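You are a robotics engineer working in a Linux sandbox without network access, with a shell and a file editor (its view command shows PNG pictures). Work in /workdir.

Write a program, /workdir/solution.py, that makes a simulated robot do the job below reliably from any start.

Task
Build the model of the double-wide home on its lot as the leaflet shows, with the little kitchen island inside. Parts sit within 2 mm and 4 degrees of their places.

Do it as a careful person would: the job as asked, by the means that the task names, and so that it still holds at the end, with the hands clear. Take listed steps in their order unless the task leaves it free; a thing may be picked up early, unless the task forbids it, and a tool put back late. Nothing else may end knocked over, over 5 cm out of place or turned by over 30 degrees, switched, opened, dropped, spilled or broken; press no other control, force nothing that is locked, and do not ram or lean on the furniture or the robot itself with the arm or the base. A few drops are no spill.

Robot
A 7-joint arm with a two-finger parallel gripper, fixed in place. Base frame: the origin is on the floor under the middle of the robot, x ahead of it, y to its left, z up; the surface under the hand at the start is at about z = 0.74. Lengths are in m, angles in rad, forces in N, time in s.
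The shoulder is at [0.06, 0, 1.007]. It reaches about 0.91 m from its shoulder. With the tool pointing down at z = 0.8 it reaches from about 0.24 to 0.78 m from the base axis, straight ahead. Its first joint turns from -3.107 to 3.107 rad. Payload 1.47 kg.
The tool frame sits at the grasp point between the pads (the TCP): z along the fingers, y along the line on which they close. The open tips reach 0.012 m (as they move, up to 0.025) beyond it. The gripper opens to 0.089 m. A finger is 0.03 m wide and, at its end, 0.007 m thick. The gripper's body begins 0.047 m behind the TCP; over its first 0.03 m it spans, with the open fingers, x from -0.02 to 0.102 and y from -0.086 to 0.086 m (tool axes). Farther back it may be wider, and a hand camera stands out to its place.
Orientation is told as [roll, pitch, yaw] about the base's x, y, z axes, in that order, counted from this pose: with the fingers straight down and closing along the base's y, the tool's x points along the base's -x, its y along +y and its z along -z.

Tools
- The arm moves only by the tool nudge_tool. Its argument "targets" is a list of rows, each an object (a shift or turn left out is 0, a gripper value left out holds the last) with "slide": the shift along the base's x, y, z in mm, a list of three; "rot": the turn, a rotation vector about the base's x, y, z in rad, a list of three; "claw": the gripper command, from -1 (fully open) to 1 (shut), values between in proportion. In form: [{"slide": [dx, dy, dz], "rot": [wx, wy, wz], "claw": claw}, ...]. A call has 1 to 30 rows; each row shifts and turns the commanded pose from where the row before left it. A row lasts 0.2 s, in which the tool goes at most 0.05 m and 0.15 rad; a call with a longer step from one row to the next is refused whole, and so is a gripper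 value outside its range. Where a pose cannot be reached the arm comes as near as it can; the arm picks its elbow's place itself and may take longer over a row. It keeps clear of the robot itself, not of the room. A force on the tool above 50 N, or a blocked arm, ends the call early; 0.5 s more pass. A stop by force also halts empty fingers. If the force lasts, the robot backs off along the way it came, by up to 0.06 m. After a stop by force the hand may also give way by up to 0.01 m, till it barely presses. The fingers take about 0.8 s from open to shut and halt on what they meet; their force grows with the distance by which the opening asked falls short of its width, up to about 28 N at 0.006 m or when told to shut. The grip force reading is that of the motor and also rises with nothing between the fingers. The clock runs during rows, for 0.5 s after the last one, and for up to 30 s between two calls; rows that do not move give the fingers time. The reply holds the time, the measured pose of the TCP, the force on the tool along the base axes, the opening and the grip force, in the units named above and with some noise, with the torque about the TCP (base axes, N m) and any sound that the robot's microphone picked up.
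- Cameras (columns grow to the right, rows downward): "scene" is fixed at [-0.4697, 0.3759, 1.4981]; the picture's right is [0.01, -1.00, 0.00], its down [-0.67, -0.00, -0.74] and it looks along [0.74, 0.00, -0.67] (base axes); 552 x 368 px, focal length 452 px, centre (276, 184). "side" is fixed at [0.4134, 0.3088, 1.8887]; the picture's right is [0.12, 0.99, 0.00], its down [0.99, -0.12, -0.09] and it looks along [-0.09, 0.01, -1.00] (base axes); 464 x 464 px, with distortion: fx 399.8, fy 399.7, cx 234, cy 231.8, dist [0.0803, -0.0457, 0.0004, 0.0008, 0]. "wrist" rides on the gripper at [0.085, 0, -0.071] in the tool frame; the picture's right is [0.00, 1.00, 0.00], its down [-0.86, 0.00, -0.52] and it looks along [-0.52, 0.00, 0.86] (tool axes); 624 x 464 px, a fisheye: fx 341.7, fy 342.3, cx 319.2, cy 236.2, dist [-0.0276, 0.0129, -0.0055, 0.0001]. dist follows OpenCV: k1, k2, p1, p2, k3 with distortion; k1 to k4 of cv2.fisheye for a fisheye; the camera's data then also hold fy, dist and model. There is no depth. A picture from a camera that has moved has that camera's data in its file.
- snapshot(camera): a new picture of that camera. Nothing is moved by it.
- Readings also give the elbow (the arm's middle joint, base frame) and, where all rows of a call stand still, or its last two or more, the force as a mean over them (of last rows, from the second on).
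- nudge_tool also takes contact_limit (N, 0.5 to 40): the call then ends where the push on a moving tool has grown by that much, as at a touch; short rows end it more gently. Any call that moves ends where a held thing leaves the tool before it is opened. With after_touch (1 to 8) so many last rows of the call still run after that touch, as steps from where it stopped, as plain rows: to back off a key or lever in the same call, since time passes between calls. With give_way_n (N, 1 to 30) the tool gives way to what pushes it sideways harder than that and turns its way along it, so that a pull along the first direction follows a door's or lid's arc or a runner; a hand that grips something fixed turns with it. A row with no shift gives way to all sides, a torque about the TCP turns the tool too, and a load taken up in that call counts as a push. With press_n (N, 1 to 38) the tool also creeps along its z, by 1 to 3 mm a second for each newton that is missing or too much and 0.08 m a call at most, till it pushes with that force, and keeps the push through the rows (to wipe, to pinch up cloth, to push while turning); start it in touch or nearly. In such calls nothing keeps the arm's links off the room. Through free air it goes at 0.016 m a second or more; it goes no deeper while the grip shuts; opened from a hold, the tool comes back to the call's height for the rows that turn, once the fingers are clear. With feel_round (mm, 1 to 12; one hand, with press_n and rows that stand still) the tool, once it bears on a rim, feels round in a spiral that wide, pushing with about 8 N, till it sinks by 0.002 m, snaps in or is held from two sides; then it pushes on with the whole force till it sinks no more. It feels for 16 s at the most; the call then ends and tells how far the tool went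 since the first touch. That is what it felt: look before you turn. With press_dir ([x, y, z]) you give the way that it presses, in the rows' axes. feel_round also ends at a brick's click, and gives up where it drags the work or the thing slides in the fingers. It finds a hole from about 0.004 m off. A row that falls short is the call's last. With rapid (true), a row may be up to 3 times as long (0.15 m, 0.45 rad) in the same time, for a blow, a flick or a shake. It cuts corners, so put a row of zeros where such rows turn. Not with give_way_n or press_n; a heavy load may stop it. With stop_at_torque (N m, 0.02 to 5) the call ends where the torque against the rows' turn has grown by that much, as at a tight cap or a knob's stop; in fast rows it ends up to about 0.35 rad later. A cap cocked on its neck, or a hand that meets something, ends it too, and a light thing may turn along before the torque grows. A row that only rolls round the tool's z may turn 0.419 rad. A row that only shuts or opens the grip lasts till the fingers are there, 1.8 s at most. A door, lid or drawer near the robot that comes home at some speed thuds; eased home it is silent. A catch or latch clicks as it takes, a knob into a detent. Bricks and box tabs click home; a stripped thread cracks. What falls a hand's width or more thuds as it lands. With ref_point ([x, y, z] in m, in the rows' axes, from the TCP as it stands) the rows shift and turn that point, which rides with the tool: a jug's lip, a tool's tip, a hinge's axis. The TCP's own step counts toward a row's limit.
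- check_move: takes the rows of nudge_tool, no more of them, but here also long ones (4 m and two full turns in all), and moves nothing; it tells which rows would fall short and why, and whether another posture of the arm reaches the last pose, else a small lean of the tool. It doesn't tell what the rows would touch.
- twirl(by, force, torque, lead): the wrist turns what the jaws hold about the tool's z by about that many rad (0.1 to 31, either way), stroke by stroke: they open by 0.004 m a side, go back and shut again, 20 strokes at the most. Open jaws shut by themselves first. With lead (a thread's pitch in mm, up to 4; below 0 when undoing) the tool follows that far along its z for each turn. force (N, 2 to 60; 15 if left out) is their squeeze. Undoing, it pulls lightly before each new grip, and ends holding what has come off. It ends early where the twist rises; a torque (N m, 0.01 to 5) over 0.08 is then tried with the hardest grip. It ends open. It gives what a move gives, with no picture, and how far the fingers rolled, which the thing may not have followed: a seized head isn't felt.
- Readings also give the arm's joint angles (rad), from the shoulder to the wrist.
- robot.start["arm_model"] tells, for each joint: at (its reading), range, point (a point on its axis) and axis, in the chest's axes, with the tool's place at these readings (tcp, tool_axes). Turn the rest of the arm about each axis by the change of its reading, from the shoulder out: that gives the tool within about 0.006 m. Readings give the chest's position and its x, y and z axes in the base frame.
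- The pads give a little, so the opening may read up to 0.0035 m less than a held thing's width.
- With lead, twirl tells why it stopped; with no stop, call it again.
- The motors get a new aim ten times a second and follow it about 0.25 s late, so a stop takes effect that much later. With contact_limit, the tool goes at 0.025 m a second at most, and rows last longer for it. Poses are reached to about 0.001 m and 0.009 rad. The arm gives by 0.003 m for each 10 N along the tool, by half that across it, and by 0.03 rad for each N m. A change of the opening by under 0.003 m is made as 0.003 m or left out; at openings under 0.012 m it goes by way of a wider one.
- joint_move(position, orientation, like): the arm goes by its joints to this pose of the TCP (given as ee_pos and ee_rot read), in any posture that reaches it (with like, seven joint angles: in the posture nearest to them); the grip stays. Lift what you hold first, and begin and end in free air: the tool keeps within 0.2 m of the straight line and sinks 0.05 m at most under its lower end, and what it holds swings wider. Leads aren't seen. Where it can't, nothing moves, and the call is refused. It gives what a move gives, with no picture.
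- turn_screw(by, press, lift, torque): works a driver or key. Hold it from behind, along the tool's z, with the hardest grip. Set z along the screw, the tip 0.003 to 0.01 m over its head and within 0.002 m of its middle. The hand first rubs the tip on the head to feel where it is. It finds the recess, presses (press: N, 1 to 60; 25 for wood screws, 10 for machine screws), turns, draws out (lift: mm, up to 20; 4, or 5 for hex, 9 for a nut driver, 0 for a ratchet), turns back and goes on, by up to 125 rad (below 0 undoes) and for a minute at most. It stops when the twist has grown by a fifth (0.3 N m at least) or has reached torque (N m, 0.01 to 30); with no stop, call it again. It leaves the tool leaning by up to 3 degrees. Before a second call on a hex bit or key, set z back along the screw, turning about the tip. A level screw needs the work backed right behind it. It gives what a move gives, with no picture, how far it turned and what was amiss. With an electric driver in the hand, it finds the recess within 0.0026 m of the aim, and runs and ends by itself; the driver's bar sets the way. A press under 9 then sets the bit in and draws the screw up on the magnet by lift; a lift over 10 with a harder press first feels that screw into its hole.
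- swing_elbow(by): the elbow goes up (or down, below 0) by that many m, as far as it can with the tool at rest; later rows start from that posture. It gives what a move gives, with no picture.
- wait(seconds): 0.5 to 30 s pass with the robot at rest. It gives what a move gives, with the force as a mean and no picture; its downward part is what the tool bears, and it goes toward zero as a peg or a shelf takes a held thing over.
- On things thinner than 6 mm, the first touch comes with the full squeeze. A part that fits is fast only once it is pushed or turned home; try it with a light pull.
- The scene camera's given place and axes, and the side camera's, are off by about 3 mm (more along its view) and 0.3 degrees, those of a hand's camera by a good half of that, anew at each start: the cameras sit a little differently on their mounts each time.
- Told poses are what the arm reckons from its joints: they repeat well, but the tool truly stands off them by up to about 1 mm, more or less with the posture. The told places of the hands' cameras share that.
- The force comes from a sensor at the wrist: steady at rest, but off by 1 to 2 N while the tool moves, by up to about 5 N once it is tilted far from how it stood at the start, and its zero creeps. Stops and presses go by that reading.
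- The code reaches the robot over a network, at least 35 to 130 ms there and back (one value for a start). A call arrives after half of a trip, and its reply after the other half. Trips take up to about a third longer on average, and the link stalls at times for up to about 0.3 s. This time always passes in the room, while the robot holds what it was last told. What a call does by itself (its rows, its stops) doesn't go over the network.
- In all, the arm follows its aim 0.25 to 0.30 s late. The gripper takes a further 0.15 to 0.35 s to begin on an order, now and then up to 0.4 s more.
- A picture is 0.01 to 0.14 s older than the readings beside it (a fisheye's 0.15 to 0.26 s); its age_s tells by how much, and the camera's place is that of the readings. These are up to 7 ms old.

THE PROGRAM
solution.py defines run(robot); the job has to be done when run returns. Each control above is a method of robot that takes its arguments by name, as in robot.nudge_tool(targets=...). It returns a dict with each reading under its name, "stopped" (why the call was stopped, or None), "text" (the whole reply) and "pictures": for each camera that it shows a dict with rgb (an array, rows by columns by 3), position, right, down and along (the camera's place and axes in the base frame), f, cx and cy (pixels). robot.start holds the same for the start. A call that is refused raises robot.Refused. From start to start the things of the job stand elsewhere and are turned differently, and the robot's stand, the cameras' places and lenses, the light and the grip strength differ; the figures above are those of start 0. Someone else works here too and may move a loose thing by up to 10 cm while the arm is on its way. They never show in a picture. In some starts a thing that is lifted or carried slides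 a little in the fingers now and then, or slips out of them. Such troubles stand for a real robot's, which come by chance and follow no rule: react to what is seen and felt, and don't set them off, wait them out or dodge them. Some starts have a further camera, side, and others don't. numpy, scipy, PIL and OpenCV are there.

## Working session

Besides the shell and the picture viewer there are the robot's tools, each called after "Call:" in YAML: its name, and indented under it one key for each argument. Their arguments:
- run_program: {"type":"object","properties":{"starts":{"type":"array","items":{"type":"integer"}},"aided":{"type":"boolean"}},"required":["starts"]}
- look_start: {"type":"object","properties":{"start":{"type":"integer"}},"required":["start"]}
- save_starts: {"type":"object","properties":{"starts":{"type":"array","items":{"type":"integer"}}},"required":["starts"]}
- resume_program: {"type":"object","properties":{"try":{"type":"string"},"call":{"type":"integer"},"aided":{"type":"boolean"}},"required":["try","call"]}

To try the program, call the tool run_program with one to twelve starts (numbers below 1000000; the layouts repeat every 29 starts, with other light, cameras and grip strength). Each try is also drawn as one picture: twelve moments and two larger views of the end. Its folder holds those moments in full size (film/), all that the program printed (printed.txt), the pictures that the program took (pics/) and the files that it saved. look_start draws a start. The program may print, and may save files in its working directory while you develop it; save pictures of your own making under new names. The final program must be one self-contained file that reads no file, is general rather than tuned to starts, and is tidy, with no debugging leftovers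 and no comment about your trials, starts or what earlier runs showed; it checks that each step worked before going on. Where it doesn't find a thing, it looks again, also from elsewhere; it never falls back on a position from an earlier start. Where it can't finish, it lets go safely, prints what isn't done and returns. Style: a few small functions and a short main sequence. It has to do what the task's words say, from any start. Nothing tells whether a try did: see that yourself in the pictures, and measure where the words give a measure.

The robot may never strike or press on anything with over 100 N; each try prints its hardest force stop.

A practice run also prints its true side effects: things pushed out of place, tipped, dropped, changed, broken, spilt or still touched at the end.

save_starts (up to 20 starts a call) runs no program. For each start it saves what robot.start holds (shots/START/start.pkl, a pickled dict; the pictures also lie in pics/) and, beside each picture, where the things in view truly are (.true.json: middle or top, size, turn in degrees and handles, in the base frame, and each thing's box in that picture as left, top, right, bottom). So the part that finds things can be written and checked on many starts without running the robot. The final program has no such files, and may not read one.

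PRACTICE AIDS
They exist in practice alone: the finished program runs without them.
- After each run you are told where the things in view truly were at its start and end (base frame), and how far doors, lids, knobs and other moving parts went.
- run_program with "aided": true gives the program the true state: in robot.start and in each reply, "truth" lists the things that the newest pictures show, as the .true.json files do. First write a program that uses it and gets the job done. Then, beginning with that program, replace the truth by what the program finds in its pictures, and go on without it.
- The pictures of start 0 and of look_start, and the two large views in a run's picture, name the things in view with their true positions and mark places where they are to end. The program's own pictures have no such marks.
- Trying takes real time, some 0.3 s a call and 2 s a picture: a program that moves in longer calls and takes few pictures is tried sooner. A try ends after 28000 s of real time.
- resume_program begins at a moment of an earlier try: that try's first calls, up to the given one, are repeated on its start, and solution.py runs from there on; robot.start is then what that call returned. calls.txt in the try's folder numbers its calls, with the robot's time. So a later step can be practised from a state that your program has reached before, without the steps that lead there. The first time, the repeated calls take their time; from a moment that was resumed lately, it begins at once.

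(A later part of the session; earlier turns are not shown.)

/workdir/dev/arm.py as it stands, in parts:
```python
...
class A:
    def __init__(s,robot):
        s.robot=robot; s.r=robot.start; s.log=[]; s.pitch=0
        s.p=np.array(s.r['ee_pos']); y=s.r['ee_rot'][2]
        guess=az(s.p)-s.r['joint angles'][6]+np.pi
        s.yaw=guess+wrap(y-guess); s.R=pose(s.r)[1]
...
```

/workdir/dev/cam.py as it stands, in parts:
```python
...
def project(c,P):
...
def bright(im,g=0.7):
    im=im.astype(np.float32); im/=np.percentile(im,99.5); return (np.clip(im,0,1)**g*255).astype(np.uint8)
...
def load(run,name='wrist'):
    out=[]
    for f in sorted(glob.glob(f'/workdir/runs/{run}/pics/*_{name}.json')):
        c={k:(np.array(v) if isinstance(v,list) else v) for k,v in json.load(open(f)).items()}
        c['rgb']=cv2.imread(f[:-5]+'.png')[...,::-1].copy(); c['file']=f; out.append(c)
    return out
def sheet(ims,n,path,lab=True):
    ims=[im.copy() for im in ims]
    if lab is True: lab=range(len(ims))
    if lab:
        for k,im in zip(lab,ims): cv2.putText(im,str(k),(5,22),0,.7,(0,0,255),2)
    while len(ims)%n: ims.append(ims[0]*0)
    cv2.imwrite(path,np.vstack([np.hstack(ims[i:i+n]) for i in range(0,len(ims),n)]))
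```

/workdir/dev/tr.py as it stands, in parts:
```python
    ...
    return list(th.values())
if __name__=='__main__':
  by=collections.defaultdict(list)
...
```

View /workdir/view/a.png

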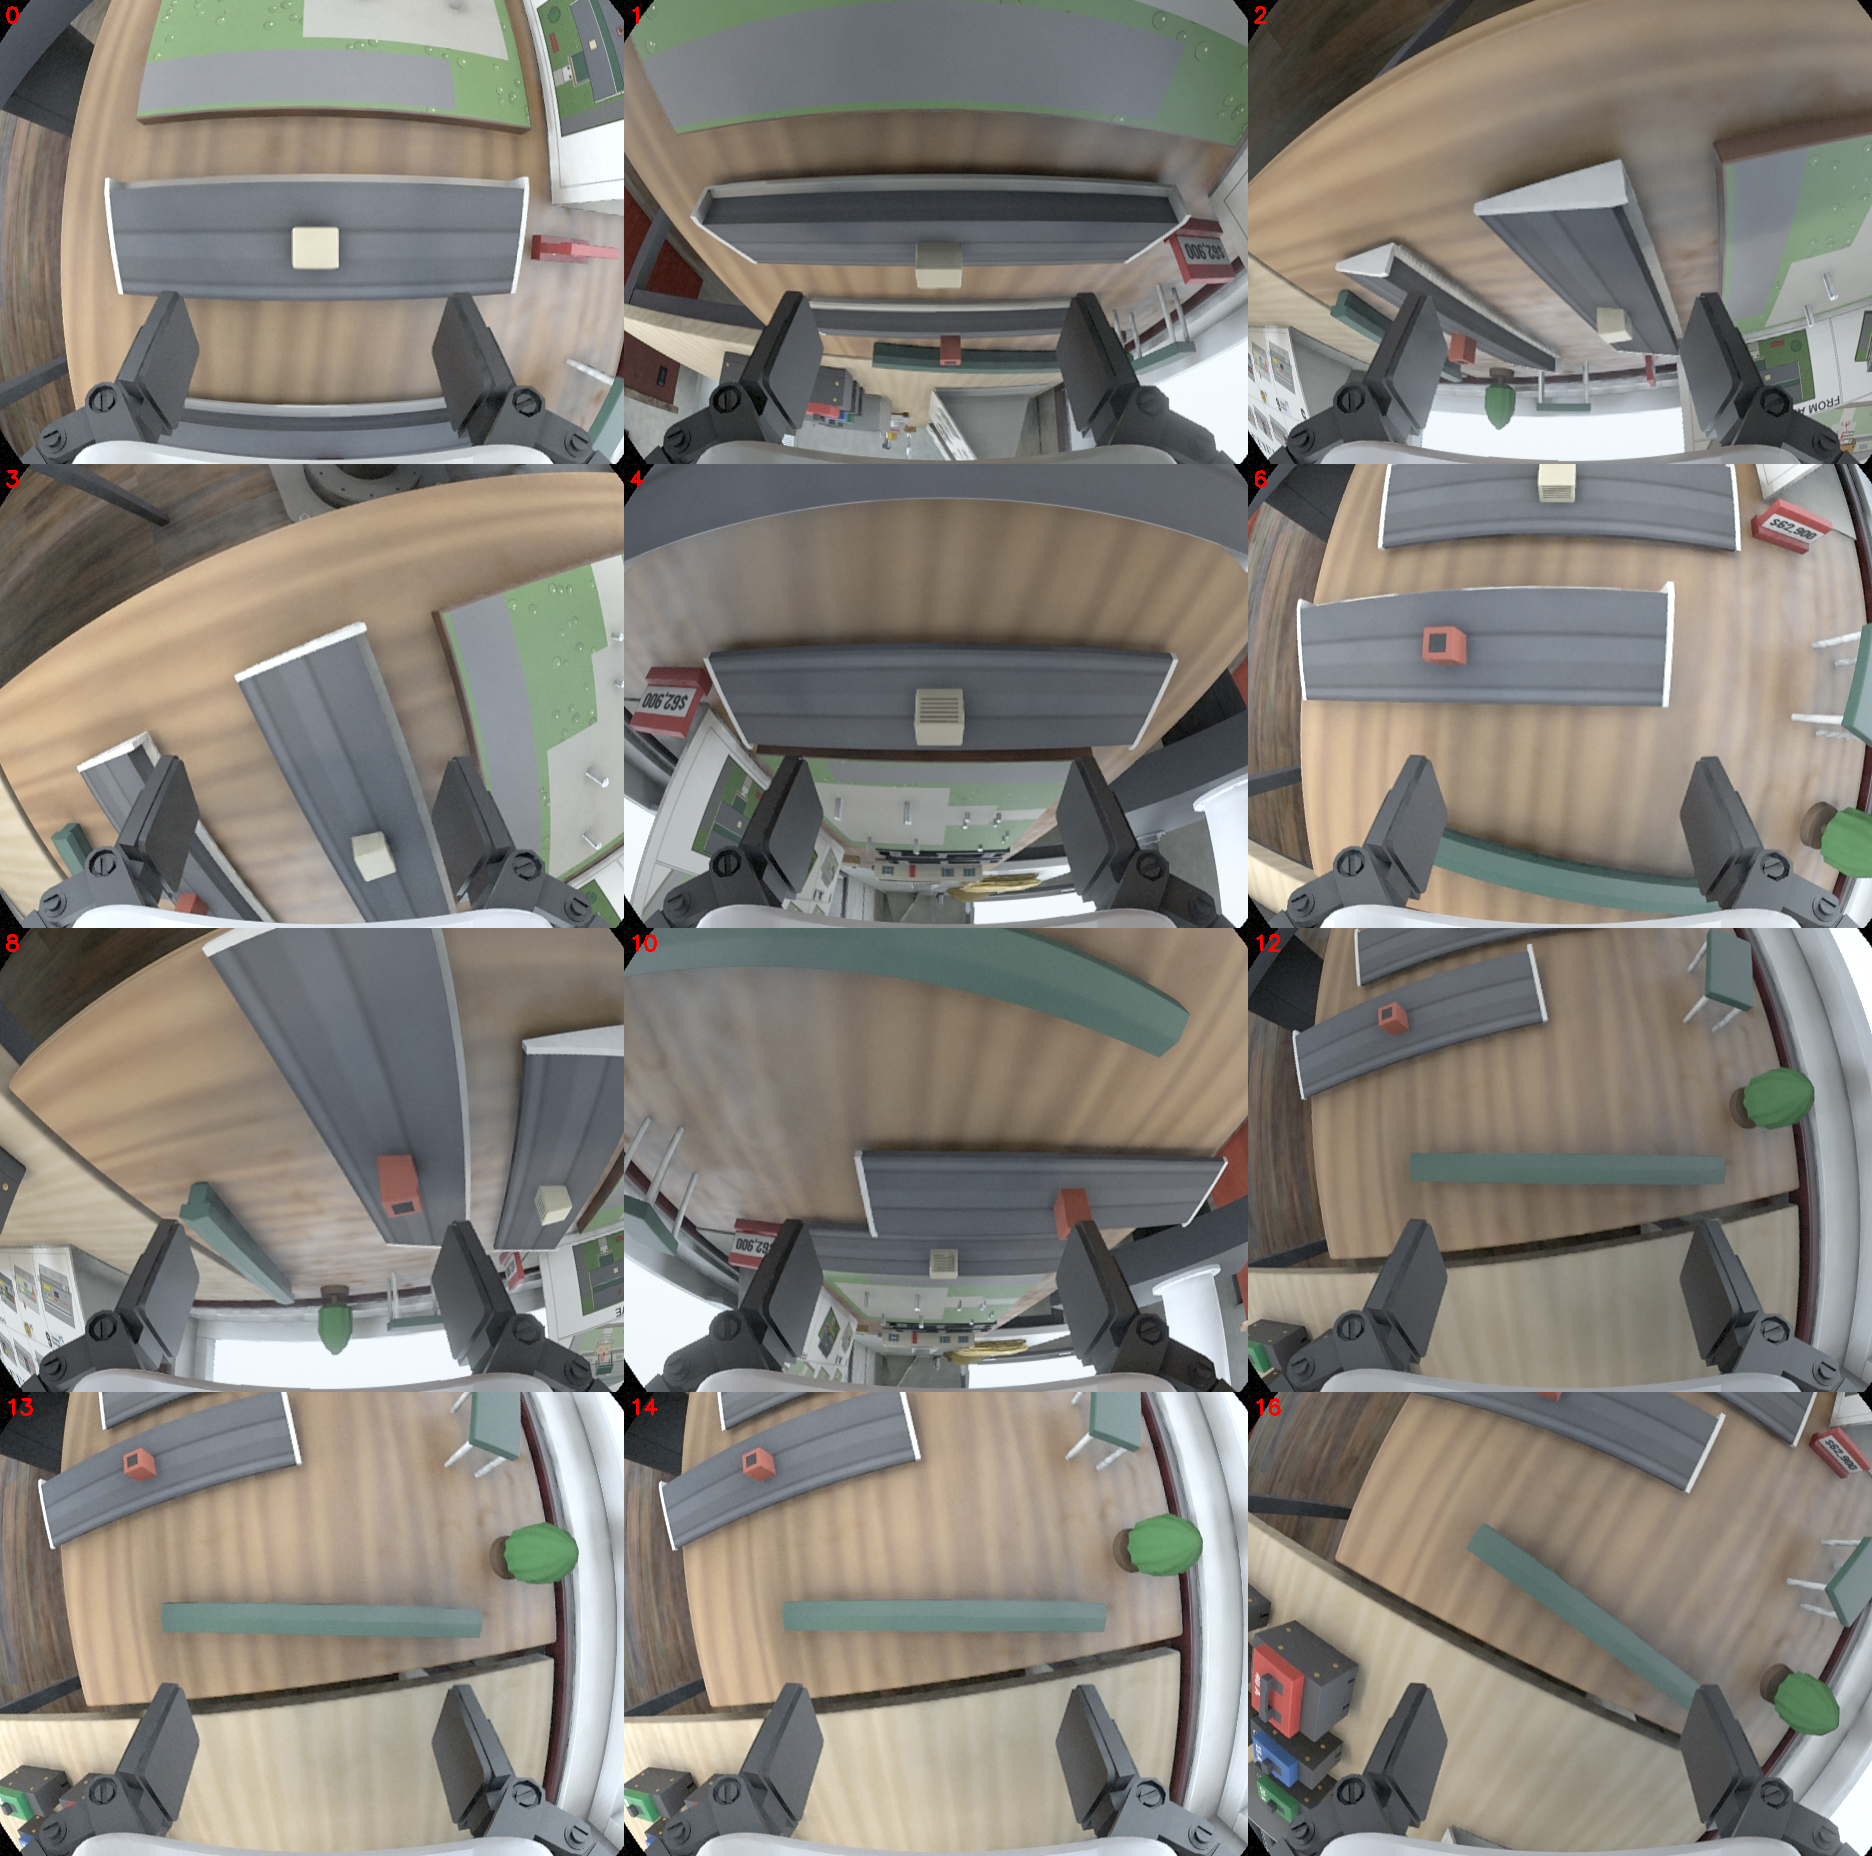

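```bash
cd /workdir/dev; cat > kin.py <<'E'
import numpy as np
from scipy.spatial.transform import Rotation as Rot
SHOULDER=np.array([.06,0,1.007])
LINKS=[(0,0,0),(-90,0,0),(90,0,.293),(90,.0525,0),(90,.0775,.3425),(90,0,0),(-90,.076,.247)]
LO=np.array([-3.054,-2.024,-3.054,-.052,-3.054,-1.658,-3.054]);HI=np.array([3.054,2.059,3.054,3.159,3.054,3.106,3.054])
def rx(a):
    c,s=np.cos(a),np.sin(a); o=np.ones_like(c); z=0*o
    return np.stack([o,z,z,z,c,-s,z,s,c],-1).reshape(*np.shape(a),3,3)
def rz(a):
    c,s=np.cos(a),np.sin(a); o=np.ones_like(c); z=0*o
    return np.stack([c,-s,z,s,c,z,z,z,o],-1).reshape(*np.shape(a),3,3)
def fk(q):
    q=np.array(q,float); q[...,3]=np.pi-q[...,3]
    R=np.eye(3); p=SHOULDER; out=[]
    for i,(al,a,d) in enumerate(LINKS):
        p=p+R[...,0]*a; R=R@rx(np.radians(al))@rz(q[...,i]); p=p+R[...,2]*d; out.append((p,R))
    return out
def wrap(a): return (a+np.pi)%(2*np.pi)-np.pi
def ik(p,R,q7):
    q7=np.tile(q7,2); side=np.repeat([1,-1],len(q7)//2)
    R6=R@np.swapaxes(rx(-np.pi/2)@rz(q7),1,2)
    W=p-.247*R[:,2]-.076*R6[:,:,0]
    v=np.einsum('nji,nj->ni',R6,SHOULDER-W)
    a,b=np.hypot(.0525,.293),np.hypot(.0775,.3425)
    with np.errstate(invalid='ignore'):
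        q4=np.arccos((a*a+b*b-(v*v).sum(1))/(2*a*b))-np.arctan2(.0525,.293)-np.arctan2(.0775,.3425)
        v5=(rz(-q4)@[-.0525,-.293,0]-[.0775,-.3425,0])@rx(np.pi/2)
        q6=np.arcsin(v5[:,2]/np.hypot(v[:,0],v[:,1])); q6=np.where(side>0,q6,np.pi-q6)-np.arctan2(v[:,1],v[:,0])
    R56=rx(np.pi/2)@rz(q6); u=np.einsum('nij,nj->ni',R56,v)
    q5=np.arctan2(v5[:,1],v5[:,0])-np.arctan2(u[:,1],u[:,0])
    R3=R6@np.swapaxes(rx(np.pi/2)@rz(q4)@rx(np.pi/2)@rz(q5)@R56,1,2)
    q1=np.arctan2(R3[:,1,2],R3[:,0,2]); q2=np.arccos(np.clip(R3[:,2,2],-1,1)); q3=np.arctan2(R3[:,2,1],-R3[:,2,0])
    q=np.concatenate([np.stack([q1+k*np.pi,q2*(1-2*k),q3+k*np.pi,np.pi-q4,q5,q6,q7],1) for k in (0,1)])
    q=wrap(q)
    return q[((q>LO+.03)&(q<HI-.03)).all(1)]
if __name__=='__main__':
    import pickle,time
    R0=np.diag([-1.,1,-1])
    L=[l['read'] for l in pickle.load(open('../runs/006_start11/log.pkl','rb'))][:14]+[pickle.load(open(f'../shots/{s}/start.pkl','rb')) for s in range(6)]
    for r in L:
        q=r['joint angles']; p,R=fk(q)[-1]; Rm=Rot.from_euler('xyz',r['ee_rot']).as_matrix()@R0
        s=ik(np.array(r['ee_pos']),Rm,np.array([q[6]]))
        print(np.round((p-r['ee_pos'])*1000,1),Rot.from_matrix(Rm.T@R).as_rotvec().round(3),(fk(q)[3][0]-r['elbow']).round(4),len(s),np.abs(s-q).max(1).min().round(3) if len(s) else None)
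E
python3 kin.py
```

```text
[-0.2 -0.2 -0. ] [ 0.001  0.001 -0.001] [-0.0002  0.0001  0.0005] 1 0.003
[ 0.2  0.3 -0.1] [-0.001 -0.001 -0.   ] [-0.0005 -0.0004  0.0001] 1 0.015
[-0.5  0.5 -0.5] [ 0.     0.001 -0.002] [-0.0001 -0.     -0.0006] 4 0.068
[-0.1 -0.1 -0.1] [ 0.001  0.001 -0.   ] [-0.0004  0.0005  0.0004] 2 0.005
[ 0.3  0.3 -0.2] [ 0.001 -0.    -0.001] [-0.0006 -0.0002  0.0003] 1 0.006
[-0.   0.4 -0.4] [ 0.001  0.    -0.001] [0.0005 0.0003 0.0004] 2 0.01
[ 0.1 -0.4  0.4] [-0.001 -0.    -0.   ] [ 0.0005 -0.0001  0.0005] 2 0.002
[-0.1 -0.3 -0.3] [ 0. -0. -0.] [ 0.0005 -0.0004  0.0004] 2 0.001
[-0.3 -0.5 -0.3] [0.001 0.001 0.003] [ 0.0002 -0.0004  0.0001] 4 0.014
[ 0.4 -0.2  0.4] [-0.    -0.002  0.   ] [ 0.0003  0.0001 -0.    ] 2 0.002
[ 0.  -0.2  0.1] [ 0.001  0.001 -0.   ] [-0.      0.0005  0.0005] 2 0.003
[ 0.4 -0.3  0.1] [-0.     0.     0.003] [ 0.0003 -0.0004  0.0007] 2 0.003
[-0.2  0.4 -0. ] [ 0.001  0.001 -0.001] [ 0.0001  0.0003 -0.0003] 3 0.039
[-0.   0.2 -0.3] [ 0.002 -0.    -0.001] [0.0002 0.0004 0.0001] 2 0.92
[-0.5  0.3 -0.7] [-0.     0.002  0.   ] [-0.0001  0.      0.0004] 2 0.002
[0.1 0.  0.1] [ 0.001 -0.001 -0.001] [-0.0002 -0.     -0.0004] 1 0.005
[-0.1  0.1 -0.1] [ 0.     0.    -0.001] [-0.     -0.     -0.0004] 1 0.005
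[-0.2  0.2 -0.5] [ 0.001  0.    -0.001] [-0.0003  0.0004 -0.0003] 2 0.001
[-0.1 -0.4 -0.1] [-0.001 -0.001  0.001] [-0.0002 -0.0004  0.0002] 2 0.001
[ 0.1  0.1 -0.1] [-0.     0.001  0.   ] [ 0.0003 -0.0001  0.    ] 2 0.001
```

```bash
cd /workdir/dev; cat > arm2.py <<'E'
import numpy as np, pickle
from kin import *
R0=np.diag([-1.,1,-1]); CAM=np.array([.085,0,-.0703]); AL=np.array([-.5175,0,.8557])
def pose(r): return np.array(r['ee_pos']), Rot.from_euler('xyz',r['ee_rot']).as_matrix()@R0
def Rt(yaw,pitch=0): return Rot.from_euler('yz',[pitch,yaw]).as_matrix()@R0
HAND=np.array([[0,s*.05,0,.018] for s in(-1,1)]+[[0,s*.065,-.05,.022] for s in(-1,1)]+[[0,s*.02,z,.042] for s in(-1,1) for z in(-.09,-.13)]+[[.08,y,-.075,.025] for y in(-.025,0,.025)]+[[0,0,-.18,.045],[0,0,-.24,.055]])
def spheres(q):
    F=fk(q); p,R=F[6]
    h=p[...,None,:]+np.einsum('...ij,nj->...ni',R,HAND[:,:3])
    e,w=F[3][0],F[5][0]
    a=np.stack([e+(w-e)*t for t in np.linspace(0,1,6)],-2)
    return np.concatenate([h,a],-2),np.r_[HAND[:,3],[.075]*6]
def clear(q,boxes):
    c,r=spheres(q); d=9
    for o,yaw,h in boxes:
        l=np.abs((c-o)@rz(yaw))-h
        d=np.minimum(d,(np.linalg.norm(np.maximum(l,0),axis=-1)-r).min(-1))
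    return d
class A:
    def __init__(s,robot):
        s.robot=robot; s.r=robot.start; s.log=[]; s.T={}; s.boxes=[(np.array([0,0,.5]),0.,np.array([2,2,.24]))]
        for t in robot.start['truth']:
            if 'yaw' in t:
                s.T.setdefault(t['name'],t); s.boxes.append((np.array(t['centre']),np.radians(t['yaw']),np.array(t['size'])/2))
            else:
                f=np.round(np.arctan2(t['centre'][1],t['centre'][0])/(np.pi/4))*np.pi/4
                s.boxes.append((np.array(t['centre'])+rz(f)@[.08,0,0],f,np.array([.1,2,1])))
    @property
    def q(s): return np.array(s.r['joint angles'])
    def solve(s,p,R,margin=.008):
        Q=ik(p,R,np.linspace(-3,3,241))
        if not len(Q): return None
        Q=Q[clear(Q,s.boxes)>margin]
        if not len(Q): return None
        cost=np.abs(Q[:,2])+.3*np.abs(Q[:,4])+.5*np.maximum(0,np.abs(Q[:,6])-2.6)
        return Q[cost.argmin()] if cost.min()<1.6 else None
    def jm(s,q):
        p,R=fk(q)[6]; t=s.r['time']
        s.r=s.robot.joint_move(position=p.tolist(),orientation=Rot.from_matrix(R@R0).as_euler('xyz').tolist(),like=q.tolist())
        p1,R1=pose(s.r)
        print('jm',q.round(2),'dq',np.abs(s.q-q).max().round(3),((p1-p)*1000).round(1),Rot.from_matrix(R1@R.T).as_rotvec().round(3),round(s.r['time']-t,1),s.r['stopped'])
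    def free(s,a,b): return clear(a+(b-a)*np.linspace(0,1,40)[:,None],s.boxes).min()>.005
    def goto(s,q):
        a=s.q
        def ups(q):
            p,R=fk(q)[6]; out=[q]
            for dz,back in((.06,.03),(.12,.08),(.2,.2)):
                n=np.r_[p[:2]-[.06,0],0]; r=np.linalg.norm(n)
                u=s.solve(p+[0,0,dz]-n/r*min(back,max(r-.3,0)),R)
                if u is not None and s.free(q,u): out.append(u)
            return out
        U,V=ups(a),ups(q)
        for _,i,j in sorted((i+j,i,j) for i in range(len(U)) for j in range(len(V))):
            if s.free(U[i],V[j]):
                try:
                    if i: s.jm(U[i])
                    s.jm(V[j])
                    if j: s.jm(q)
                except s.robot.Refused as e:
                    print('refused',e); return False
                return True
        return False
    def snap(s,tag='',camera='wrist'):
        r=s.robot.snapshot(camera=camera); s.log.append(dict(tag=tag,cam=r['pictures'][camera],read=s.r,truth=r.get('truth'))); return r
    def save(s): pickle.dump(s.log,open('log.pkl','wb'))
E
cat > ../solution.py <<'E'
import sys; sys.path.insert(0,'/workdir/dev')
from arm2 import *
def run(robot):
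    a=A(robot)
    x=a.T['model lot']['centre']
    names={.349:['porch canopy','ridge cap','model porch'],.384:['model stairway','yard sign','grey model section'],.38:['model island','model tree']}[x[0]]
    for n in names:
        t=a.T[n]; y0=np.radians(t['yaw']); views=[]
        for k in range(8):
            for tilt in ((5,65) if k%2==0 else (45,)):
                now=[u for u in a.r.get('truth',[]) if u['name']==n]
                c=np.array(t['centre'])
                if 'ridge' in n and k%2==0 and k%4==0: c=c-.08*rz(y0+k*np.pi/4)[:,0]
                R=Rt(y0+k*np.pi/4,np.radians(31.2-tilt))
                for d in (.11,.125,.14,.16):
                    q=a.solve(c-R@AL*d-R@CAM,R)
                    if q is not None: views.append((q,f'{n} {k*45} {tilt} {d}')); break
        views.sort(key=lambda v:v[0][6]*(1 if a.q[6]<0 else -1))
        for q,tag in views:
            if a.goto(q): a.snap(tag); print(tag)
        a.save()
E
```

```text
(no output)
```

Call:
run_program:
  starts: [24,14,21]
  aided: true

```text
start 24: the program ran to its end; ended at 79 s after 59 calls; force stops 0; side effects: none; picture: runs/007_start24/film.png
truly, at the start (base frame, m): model lot middle [0.349, 0.275, 0.755], turned -50.0 degrees; model chassis middle [0.196, 0.408, 0.746], turned 40.0 degrees; model chassis middle [0.115, 0.482, 0.746], turned 46.0 degrees; cream model section middle [0.065, 0.529, 0.76], turned 44.0 degrees; grey model section middle [-0.022, 0.623, 0.76], turned -112.0 degrees; model island middle [0.217, 0.723, 0.746], turned -121.0 degrees; cooler roof middle [0.519, 0.141, 0.755], turned 47.0 degrees; chimney roof middle [0.622, 0.109, 0.758], turned 49.0 degrees; ridge cap middle [0.619, 0.017, 0.752], turned 45.0 degrees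; model porch middle [0.197, 0.598, 0.748], turned -58.0 degrees; model stairway middle [0.152, 0.713, 0.746], turned 28.0 degrees; porch canopy middle [0.629, -0.055, 0.768], turned -88.0 degrees; model tree middle [0.757, 0.184, 0.778], turned -177.0 degrees; yard sign middle [0.734, 0.113, 0.758], turned 93.0 degrees; model leaflet middle [0.449, 0.447, 0.89], turned -43.0 degrees; wide window middle [0.535, 0.535, 1.085], slid to -0.0 (shut 0.0, open 0.3)
truly, at the end (base frame, m): model lot middle [0.349, 0.275, 0.755], turned -50.0 degrees; model chassis middle [0.196, 0.408, 0.746], turned 40.0 degrees; model chassis middle [0.115, 0.482, 0.746], turned 46.0 degrees; cream model section middle [0.065, 0.529, 0.76], turned 44.0 degrees; grey model section middle [-0.022, 0.623, 0.76], turned -112.0 degrees; model island middle [0.217, 0.723, 0.746], turned -121.0 degrees; cooler roof middle [0.519, 0.141, 0.755], turned 47.0 degrees; chimney roof middle [0.622, 0.109, 0.758], turned 49.0 degrees; ridge cap middle [0.619, 0.017, 0.752], turned 45.0 degrees; model porch middle [0.197, 0.598, 0.748], turned -58.0 degrees; model stairway middle [0.152, 0.713, 0.746], turned 28.0 degrees; porch canopy middle [0.66, -0.051, 0.755], turned -77.0 degrees; model tree middle [0.757, 0.184, 0.778], turned -177.0 degrees; yard sign middle [0.734, 0.113, 0.758], turned 93.0 degrees; model leaflet middle [0.449, 0.447, 0.89], turned -43.0 degrees; wide window middle [0.535, 0.535, 1.085], slid to -0.0 (shut 0.0, open 0.3)
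truly, parts that move: wide window slides from 0 (shut) to 300 (open) mm: -0 at the start, -0 to -0 on the way, -0 at the end
q 0.03 [-0.5  0.8  0.5] [0.003 0.002 0.001] 1.9 None
jm [ 0.12  0.59 -0.01  1.78 -0.59  0.9   2.05] dq 0.03 [ 0.3 -0.3 -0.3] [ 0.001  0.005 -0.002] 0.9 None
porch canopy 180 5 0.125
jm [ 0.03  0.66 -0.14  1.29  0.03  1.65  3.  ] dq 0.007 [ 0.3 -0.2  0.6] [-0.002  0.001 -0.001] 2.0 None
jm [-0.03  1.29 -0.16  0.52  0.09  1.79  3.  ] dq 0.035 [ 0.1 -0.  -0.2] [-0.     0.002  0.   ] 1.6 None
porch canopy 90 5 0.11
jm [-0.    0.95 -0.13  0.96  0.04  1.68  3.  ] dq 0.018 [-0.2  0.5  0. ] [-0.002  0.     0.   ] 1.5 None
jm [ 0.14  0.35  0.01  2.16 -0.84  0.5   1.65] dq 0.016 [-0.3  0.3  0.3] [0.    0.    0.004] 2.3 None
ridge cap 90 5 0.16
jm [-0.05  0.51  0.01  1.85  0.32  0.82  1.3 ] dq 0.008 [ 0.1  0.3 -0.4] [-0.004 -0.     0.   ] 2.2 None
ridge cap 45 45 0.14
jm [-0.26 -0.27 -0.04  2.58  0.83  0.71  1.45] dq 0.045 [-0.3 -0.2 -0.2] [ 0.002  0.002 -0.002] 1.7 None
jm [-0.16  0.27 -0.06  2.31  1.21  0.54  1.08] dq 0.007 [ 0.4 -0.1  0.3] [-0.001 -0.001  0.002] 1.4 None
ridge cap 0 65 0.14
jm [-0.46  0.41 -0.03  2.01 -2.23 -0.76 -1.98] dq 0.022 [-0.3 -0.3  0.1] [-0.004 -0.    -0.   ] 5.4 None
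jm [-0.11  0.71 -0.03  1.37  0.36  1.55  0.55] dq 0.014 [-0.4 -0.   0. ] [ 0.001  0.001 -0.002] 4.1 None
jm [-0.11  0.91 -0.02  1.2   0.36  1.52  0.55] dq 0.011 [-0.5  0.6 -0.9] [0.002 0.004 0.001] 1.0 None
ridge cap 90 65 0.125
jm [-0.11  0.71 -0.03  1.37  0.36  1.56  0.55] dq 0.018 [0.2 0.2 0.4] [-0.002 -0.006 -0.003] 1.1 None
jm [ 0.17  0.43 -0.05  2.11 -1.14  0.48 -1.22] dq 0.036 [-0.   0.3 -0.1] [-0.    -0.     0.001] 2.7 None
ridge cap 270 65 0.125
jm [ 0.12  0.52 -0.02  1.83 -0.31  0.84 -1.25] dq 0.011 [0.2 0.1 0.4] [-0.     0.002 -0.001] 1.8 None
ridge cap 225 45 0.14
jm [ 0.03  0.27 -0.01  2.11  0.66  0.52 -1.3 ] dq 0.012 [0.1 0.2 0.3] [-0.     0.     0.003] 2.0 None
jm [ 0.04  0.47  0.    1.99  0.76  0.45 -1.4 ] dq 0.023 [0.3 0.3 0.3] [0.001 0.001 0.003] 1.0 None
ridge cap 180 5 0.16
jm [-0.07 -0.5   0.    2.5   0.45  0.88 -1.1 ] dq 0.032 [ 0.3  0.2 -0.1] [-0.    -0.002  0.003] 2.1 None
jm [ 1.38 -0.18  0.05  2.21 -0.26  1.14 -1.38] dq 0.048 [-0.1  0.   0.2] [-0.003 -0.005  0.001] 2.3 None
jm [ 1.38  0.72  0.    1.58 -0.32  0.88 -1.32] dq 0.038 [-0. -0. -1.] [-0.001  0.005 -0.002] 1.8 None
model porch 45 45 0.11
jm [ 1.42  0.53  0.03  1.95 -1.09  0.52 -1.32] dq 0.009 [-0.4 -0.1 -0.3] [-0.001  0.002  0.001] 1.7 None
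model porch 90 65 0.14
jm [ 1.35  0.94 -0.    1.04  0.    1.4   0.  ] dq 0.009 [-0.7  0.5  0.4] [-0.002  0.     0.002] 2.3 None
model porch 315 45 0.16

start 14: the program ran to its end; ended at 86 s after 68 calls; force stops 0; side effects: none; picture: runs/007_start14/film.png
truly, at the start (base frame, m): model lot middle [0.384, 0.005, 0.755], turned -92.0 degrees; model chassis middle [0.378, 0.204, 0.746], turned -5.0 degrees; model chassis middle [0.4, 0.28, 0.746], turned 0.0 degrees; cream model section middle [0.411, 0.355, 0.76], turned 3.0 degrees; grey model section middle [0.382, 0.504, 0.76], turned -14.0 degrees; model island middle [0.52, 0.423, 0.746], turned -178.0 degrees; cooler roof middle [0.405, -0.203, 0.755], turned -1.0 degrees; chimney roof middle [0.39, -0.293, 0.758], turned -173.0 degrees; ridge cap middle [0.422, -0.367, 0.752], turned 0.0 degrees; model porch middle [0.577, 0.335, 0.748], turned -94.0 degrees; model stairway middle [0.348, 0.417, 0.746], turned 174.0 degrees; porch canopy middle [0.556, -0.271, 0.768], turned -72.0 degrees; model tree middle [0.567, -0.353, 0.778], turned -29.0 degrees; yard sign middle [0.365, -0.417, 0.758], turned 152.0 degrees; red double breaker middle [0.265, -0.535, 0.777], turned -90.0 degrees; model leaflet middle [0.589, 0.042, 0.89], turned -90.0 degrees
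truly, at the end (base frame, m): model lot middle [0.384, 0.005, 0.755], turned -92.0 degrees; model chassis middle [0.378, 0.204, 0.746], turned -5.0 degrees; model chassis middle [0.4, 0.28, 0.746], turned 0.0 degrees; cream model section middle [0.411, 0.355, 0.76], turned 3.0 degrees; grey model section middle [0.382, 0.504, 0.76], turned -14.0 degrees; model island middle [0.52, 0.423, 0.746], turned -178.0 degrees; cooler roof middle [0.405, -0.203, 0.755], turned -1.0 degrees; chimney roof middle [0.39, -0.293, 0.758], turned -173.0 degrees; ridge cap middle [0.422, -0.367, 0.752], turned 0.0 degrees; model porch middle [0.577, 0.335, 0.748], turned -94.0 degrees; model stairway middle [0.348, 0.417, 0.746], turned 174.0 degrees; porch canopy middle [0.556, -0.271, 0.768], turned -72.0 degrees; model tree middle [0.567, -0.353, 0.778], turned -29.0 degrees; yard sign middle [0.365, -0.417, 0.758], turned 152.0 degrees; folded yellow t-shirt middle [0.197, 0.7, 0.771], turned -89.0 degrees; folded yellow t-shirt middle [0.2, 0.704, 0.75], turned -91.0 degrees
jm [-0.74  0.13  0.01  2.28 -0.69  0.74  1.85] dq 0.036 [-0.2  0.   0.1] [ 0.    -0.     0.002] 2.1 None
jm [-0.75  0.34 -0.    2.18 -0.79  0.64  1.95] dq 0.056 [-0.3  0.7 -0.1] [ 0.002  0.001 -0.001] 1.0 None
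yard sign 270 5 0.14
jm [-0.82  0.81 -0.04  1.33 -0.13  1.43  2.82] dq 0.056 [ 0.3 -0.6 -0.7] [0.    0.004 0.002] 1.8 None
yard sign 180 5 0.14
jm [-0.65 -0.07 -0.15  2.01 -0.15  1.64  2.85] dq 0.011 [0.1 0.8 0.6] [-0.006 -0.005 -0.002] 2.0 None
jm [ 1.29 -0.32  0.01  2.33 -0.5   1.17  1.75] dq 0.039 [-0.8 -0.2  0.4] [-0.    -0.004 -0.002] 3.1 None
jm [ 1.17  0.58  0.02  1.78 -0.66  0.82  1.9 ] dq 0.008 [0.2 0.5 0.1] [-0.002  0.001  0.001] 1.8 None
grey model section 180 5 0.14
jm [0.9  0.37 0.04 1.88 0.29 0.82 1.78] dq 0.007 [ 0.4 -0.2  0.6] [ 0.    -0.004 -0.003] 1.9 None
jm [ 0.96  0.56 -0.02  1.78  0.35  0.74  1.73] dq 0.01 [ 0.1 -0.2 -0.1] [0.002 0.001 0.   ] 1.0 None
grey model section 135 45 0.14
jm [1.   0.43 0.07 2.11 1.33 0.13 1.58] dq 0.02 [-0.1 -0.3  0.7] [-0.    -0.002 -0.001] 2.1 None
grey model section 90 65 0.14
jm [ 0.83  0.65 -0.02  1.48  0.53  1.35  0.85] dq 0.028 [ 0.6 -0.   0.2] [-0.001  0.002  0.001] 2.3 None
jm [0.82 0.85 0.02 1.33 0.52 1.31 0.85] dq 0.008 [ 0.1  0.5 -0. ] [-0.001  0.002  0.001] 1.0 None
grey model section 180 65 0.11
jm [ 0.98  0.78 -0.02  1.33  0.12  1.25  0.38] dq 0.028 [ 0.7 -0.  -0.5] [-0.001 -0.003 -0.005] 1.3 None
grey model section 225 45 0.14
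jm [ 1.09  0.7  -0.02  1.5  -0.22  1.08 -0.92] dq 0.028 [ 0.1 -0.1  0.1] [ 0.001  0.003 -0.001] 2.3 None
grey model section 315 45 0.14
jm [ 1.02  0.36 -0.01  2.18  0.73  0.21 -1.  ] dq 0.012 [-0.  -0.3  0.2] [0.    0.002 0.001] 2.1 None
grey model section 270 5 0.16
jm [ 1.16  0.43  0.01  1.89 -0.79  0.89 -1.2 ] dq 0.01 [0.4 0.2 0.6] [0.002 0.001 0.006] 2.6 None
jm [ 1.15  0.63 -0.01  1.76 -0.83  0.83 -1.15] dq 0.011 [ 0.1 -0.3 -0.1] [-0.002  0.002 -0.001] 1.0 None
grey model section 0 65 0.11
jm [ 1.15  0.43  0.02  1.89 -0.79  0.9  -1.2 ] dq 0.013 [-0.1 -0.7  0. ] [ 0.005 -0.001  0.002] 1.2 None
jm [ 0.79  0.66  0.02  1.44  0.4   1.3  -2.25] dq 0.054 [-0.5  0.3 -0.4] [-0.003 -0.003  0.002] 2.0 None
jm [ 0.83  0.85 -0.02  1.29  0.43  1.27 -2.28] dq 0.061 [ 0.3 -0.5  0.3] [0.005 0.004 0.002] 1.0 None
grey model section 0 5 0.14
jm [ 1.01  0.3   0.02  2.01 -0.2   0.62 -2.5 ] dq 0.046 [ 0.1  0.2 -0.1] [ 0.002 -0.003 -0.   ] 1.7 None
jm [ 1.02  0.5   0.01  1.91 -0.23  0.53 -2.48] dq 0.052 [-0.3  0.2  0. ] [-0.003  0.001 -0.003] 1.0 None
grey model section 45 45 0.14

start 21: the program ran to its end; ended at 45 s after 40 calls; force stops 0; side effects: none; picture: runs/007_start21/film.png
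truly, at the start (base frame, m): model lot middle [0.38, 0.247, 0.755], turned -53.0 degrees; model chassis middle [0.22, 0.369, 0.746], turned 45.0 degrees; model chassis middle [0.213, 0.45, 0.746], turned 46.0 degrees; cream model section middle [0.129, 0.492, 0.76], turned 40.0 degrees; grey model section middle [0.082, 0.573, 0.76], turned 44.0 degrees; model island middle [-0.033, 0.55, 0.746], turned -91.0 degrees; cooler roof middle [0.534, 0.072, 0.755], turned 45.0 degrees; chimney roof middle [0.619, 0.034, 0.758], turned 49.0 degrees; ridge cap middle [0.655, -0.029, 0.752], turned 47.0 degrees; model porch middle [0.188, 0.677, 0.748], turned -49.0 degrees; model stairway middle [0.313, 0.568, 0.746], turned 86.0 degrees; porch canopy middle [0.725, 0.179, 0.768], turned 77.0 degrees; model tree middle [0.685, -0.064, 0.778], turned 132.0 degrees; yard sign middle [0.79, 0.084, 0.758], turned 163.0 degrees; model leaflet middle [0.504, 0.4, 0.89], turned -45.0 degrees; wide window middle [0.57, 0.499, 1.085], slid to -0.0 (shut 0.0, open 0.3)
truly, at the end (base frame, m): model lot middle [0.38, 0.247, 0.755], turned -53.0 degrees; model chassis middle [0.22, 0.369, 0.746], turned 45.0 degrees; model chassis middle [0.213, 0.45, 0.746], turned 46.0 degrees; cream model section middle [0.129, 0.492, 0.76], turned 40.0 degrees; grey model section middle [0.082, 0.573, 0.76], turned 44.0 degrees; model island middle [-0.033, 0.55, 0.746], turned -91.0 degrees; cooler roof middle [0.534, 0.072, 0.755], turned 45.0 degrees; chimney roof middle [0.619, 0.034, 0.758], turned 49.0 degrees; ridge cap middle [0.655, -0.029, 0.752], turned 47.0 degrees; model porch middle [0.188, 0.677, 0.748], turned -49.0 degrees; model stairway middle [0.313, 0.568, 0.746],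 turned 86.0 degrees; porch canopy middle [0.725, 0.179, 0.768], turned 77.0 degrees; model tree middle [0.685, -0.064, 0.778], turned 132.0 degrees; yard sign middle [0.79, 0.084, 0.758], turned 163.0 degrees; red double breaker middle [0.672, -0.226, 0.777], turned -45.0 degrees; blue breaker middle [0.721, -0.275, 0.777], turned -45.0 degrees
truly, parts that move: wide window slides from 0 (shut) to 300 (open) mm: -0 at the start, -0 to -0 on the way, -0 at the end
2.02 -0.34  0.62 -1.82] dq 0.051 [ 0.2 -0.1  0.1] [ 0.    -0.    -0.003] 1.0 None
model island 135 45 0.16
refused it found no way there; nothing moved
jm [ 1.78  0.65  0.    1.61 -0.14  1.1  -0.47] dq 0.032 [0.1 0.3 0. ] [-0.    -0.    -0.002] 2.5 None
model island 45 45 0.14
jm [ 1.65  0.43 -0.01  1.73  0.21  1.14  0.78] dq 0.018 [-0.1  0.2  0.5] [ 0.001  0.001 -0.006] 2.2 None
jm [1.63 0.61 0.03 1.63 0.2  1.06 0.78] dq 0.005 [ 0.3  0.2 -0.2] [-0.004 -0.002 -0.   ] 1.0 None
model island 315 45 0.16
jm [1.7  0.31 0.03 2.11 0.25 0.54 2.33] dq 0.014 [ 0.1  0.3 -0. ] [ 0.002  0.001 -0.002] 2.7 None
jm [1.73 0.52 0.01 1.99 0.31 0.45 2.28] dq 0.007 [ 0.1 -0.4  0.5] [-0.001  0.001  0.001] 1.0 None
model island 225 45 0.11
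refused it found no way there; nothing moved
jm [1.62 0.05 0.1  2.26 0.23 0.65 2.35] dq 0.038 [-0.5 -0.2 -0. ] [ 0.003 -0.001  0.003] 1.5 None
jm [-0.41 -0.28  0.28  2.27  0.12  0.9   3.  ] dq 0.004 [-0.3  0.1  0.3] [ 0.003 -0.    -0.001] 3.2 None
jm [-0.01  0.64 -0.11  1.7   0.14  0.57  3.  ] dq 0.024 [ 0.   0.2 -0.2] [0.005 0.004 0.005] 1.8 None
model tree 225 45 0.11
jm [ 0.04  0.32 -0.04  2.06 -0.66  0.55  1.38] dq 0.01 [ 0.5  0.4 -0. ] [0.002 0.002 0.003] 2.7 None
jm [-0.    0.52 -0.    1.93 -0.76  0.49  1.48] dq 0.011 [ 0.2 -0.5  0.2] [ 0.002 -0.     0.001] 1.2 None
model tree 0 5 0.125
jm [ 0.03  0.32 -0.02  2.05 -0.66  0.55  1.38] dq 0.015 [-0.7 -0.4 -0. ] [ 0.001 -0.001  0.   ] 1.1 None
jm [-0.24  0.38  0.05  1.95  0.85  0.61  1.55] dq 0.053 [-0.2  0.1 -0.1] [ 0.    -0.    -0.002] 2.4 None
jm [-0.18  0.58  0.    1.82  0.95  0.57  1.45] dq 0.007 [-0.3 -0.4  0.6] [0.001 0.001 0.001] 1.0 None
model tree 270 65 0.11
jm [-0.16  0.73  0.02  1.48  0.27  0.98  1.33] dq 0.016 [-0.   0.6 -0.1] [ 0. -0. -0.] 1.7 None
model tree 315 45 0.11
jm [-0.09  0.85 -0.02  1.23  0.    1.31 -0.05] dq 0.009 [-0.2  0.3 -0.1] [-0.    -0.001  0.004] 2.4 None
model tree 45 45 0.11
jm [-0.07  0.72  0.01  1.5  -0.31  0.95 -1.4 ] dq 0.01 [-0.1  0.3 -0.1] [-0.     0.     0.005] 2.3 None
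model tree 135 45 0.11
jm [-0.01  0.57 -0.04  1.85 -0.96  0.48 -1.52] dq 0.019 [-0.1  0.1 -0. ] [-0.001  0.001  0.001] 1.7 None
model tree 180 65 0.11
jm [ 0.01  0.36 -0.05  1.99 -0.87  0.53 -1.62] dq 0.033 [-0.2 -0.6  0.3] [ 0.     0.001 -0.   ] 1.1 None
jm [-0.25  0.34  0.02  2.01  0.66  0.63 -1.48] dq 0.025 [ 0.2  0.3 -0.3] [-0.003  0.    -0.004] 2.5 None
jm [-0.24  0.54  0.02  1.89  0.73  0.56 -1.55] dq 0.021 [-0.4  0.2  0.5] [-0.     0.003 -0.001] 1.0 None
model tree 90 5 0.125
```

```bash
cd /workdir/dev; cat > show.py <<'E'
from cam import *
import pickle,sys
def crops(run,name,size=110,zoom=3):
    L=pickle.load(open(f'../runs/{run}/log.pkl','rb')); out=[];lab=[]
    for i,l in enumerate(L):
        if not l['tag'].startswith(name): continue
        t=[t for t in l['truth'] if t['name']==name]
        if not t: continue
        u=project(l['cam'],t[0]['centre'])
        im=cv2.getRectSubPix(l['cam']['rgb'][...,::-1].copy(),(size,size),tuple(map(float,u)))
        im=cv2.resize(im,None,fx=zoom,fy=zoom,interpolation=cv2.INTER_CUBIC)
        out.append(cv2.rotate(bright(im,.7),cv2.ROTATE_180)); lab.append(f"{i}:{l['tag'][len(name):]}")
    return out,lab
if __name__=='__main__':
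    a,l=crops('007_start24','porch canopy',220,2); b,m=crops('007_start24','model porch',220,2);c,n=crops('007_start21','model tree',220,2)
    sheet(a[:9]+b[:1]+c[:1]+c[2:3],4,'../view/a.png',l[:9]+m[:1]+n[:1]+n[2:3])
    a,l=crops('007_start14','model stairway',147,3); b,m=crops('007_start14','yard sign',147,3);c,n=crops('007_start21','model island',147,3)
    print(l,m,n)
    sheet(a[:4]+b[:8]+c[:4],4,'../view/b.png',l[:4]+m[:8]+n[:4])
E
python3 show.py
```

```text
['0: 270 5 0.16', '1: 315 45 0.16', '2: 45 45 0.16', '3: 90 65 0.16', '4: 135 45 0.16', '5: 225 45 0.16'] ['6: 135 45 0.11', '7: 90 5 0.125', '8: 180 65 0.11', '9: 0 5 0.14', '10: 90 65 0.11', '11: 45 45 0.125', '12: 0 65 0.11', '13: 315 45 0.125', '14: 225 45 0.125', '15: 270 5 0.14', '16: 180 5 0.14'] ['0: 180 5 0.16', '1: 90 5 0.16', '2: 135 45 0.16', '3: 45 45 0.14', '4: 315 45 0.16', '5: 225 45 0.11']
```

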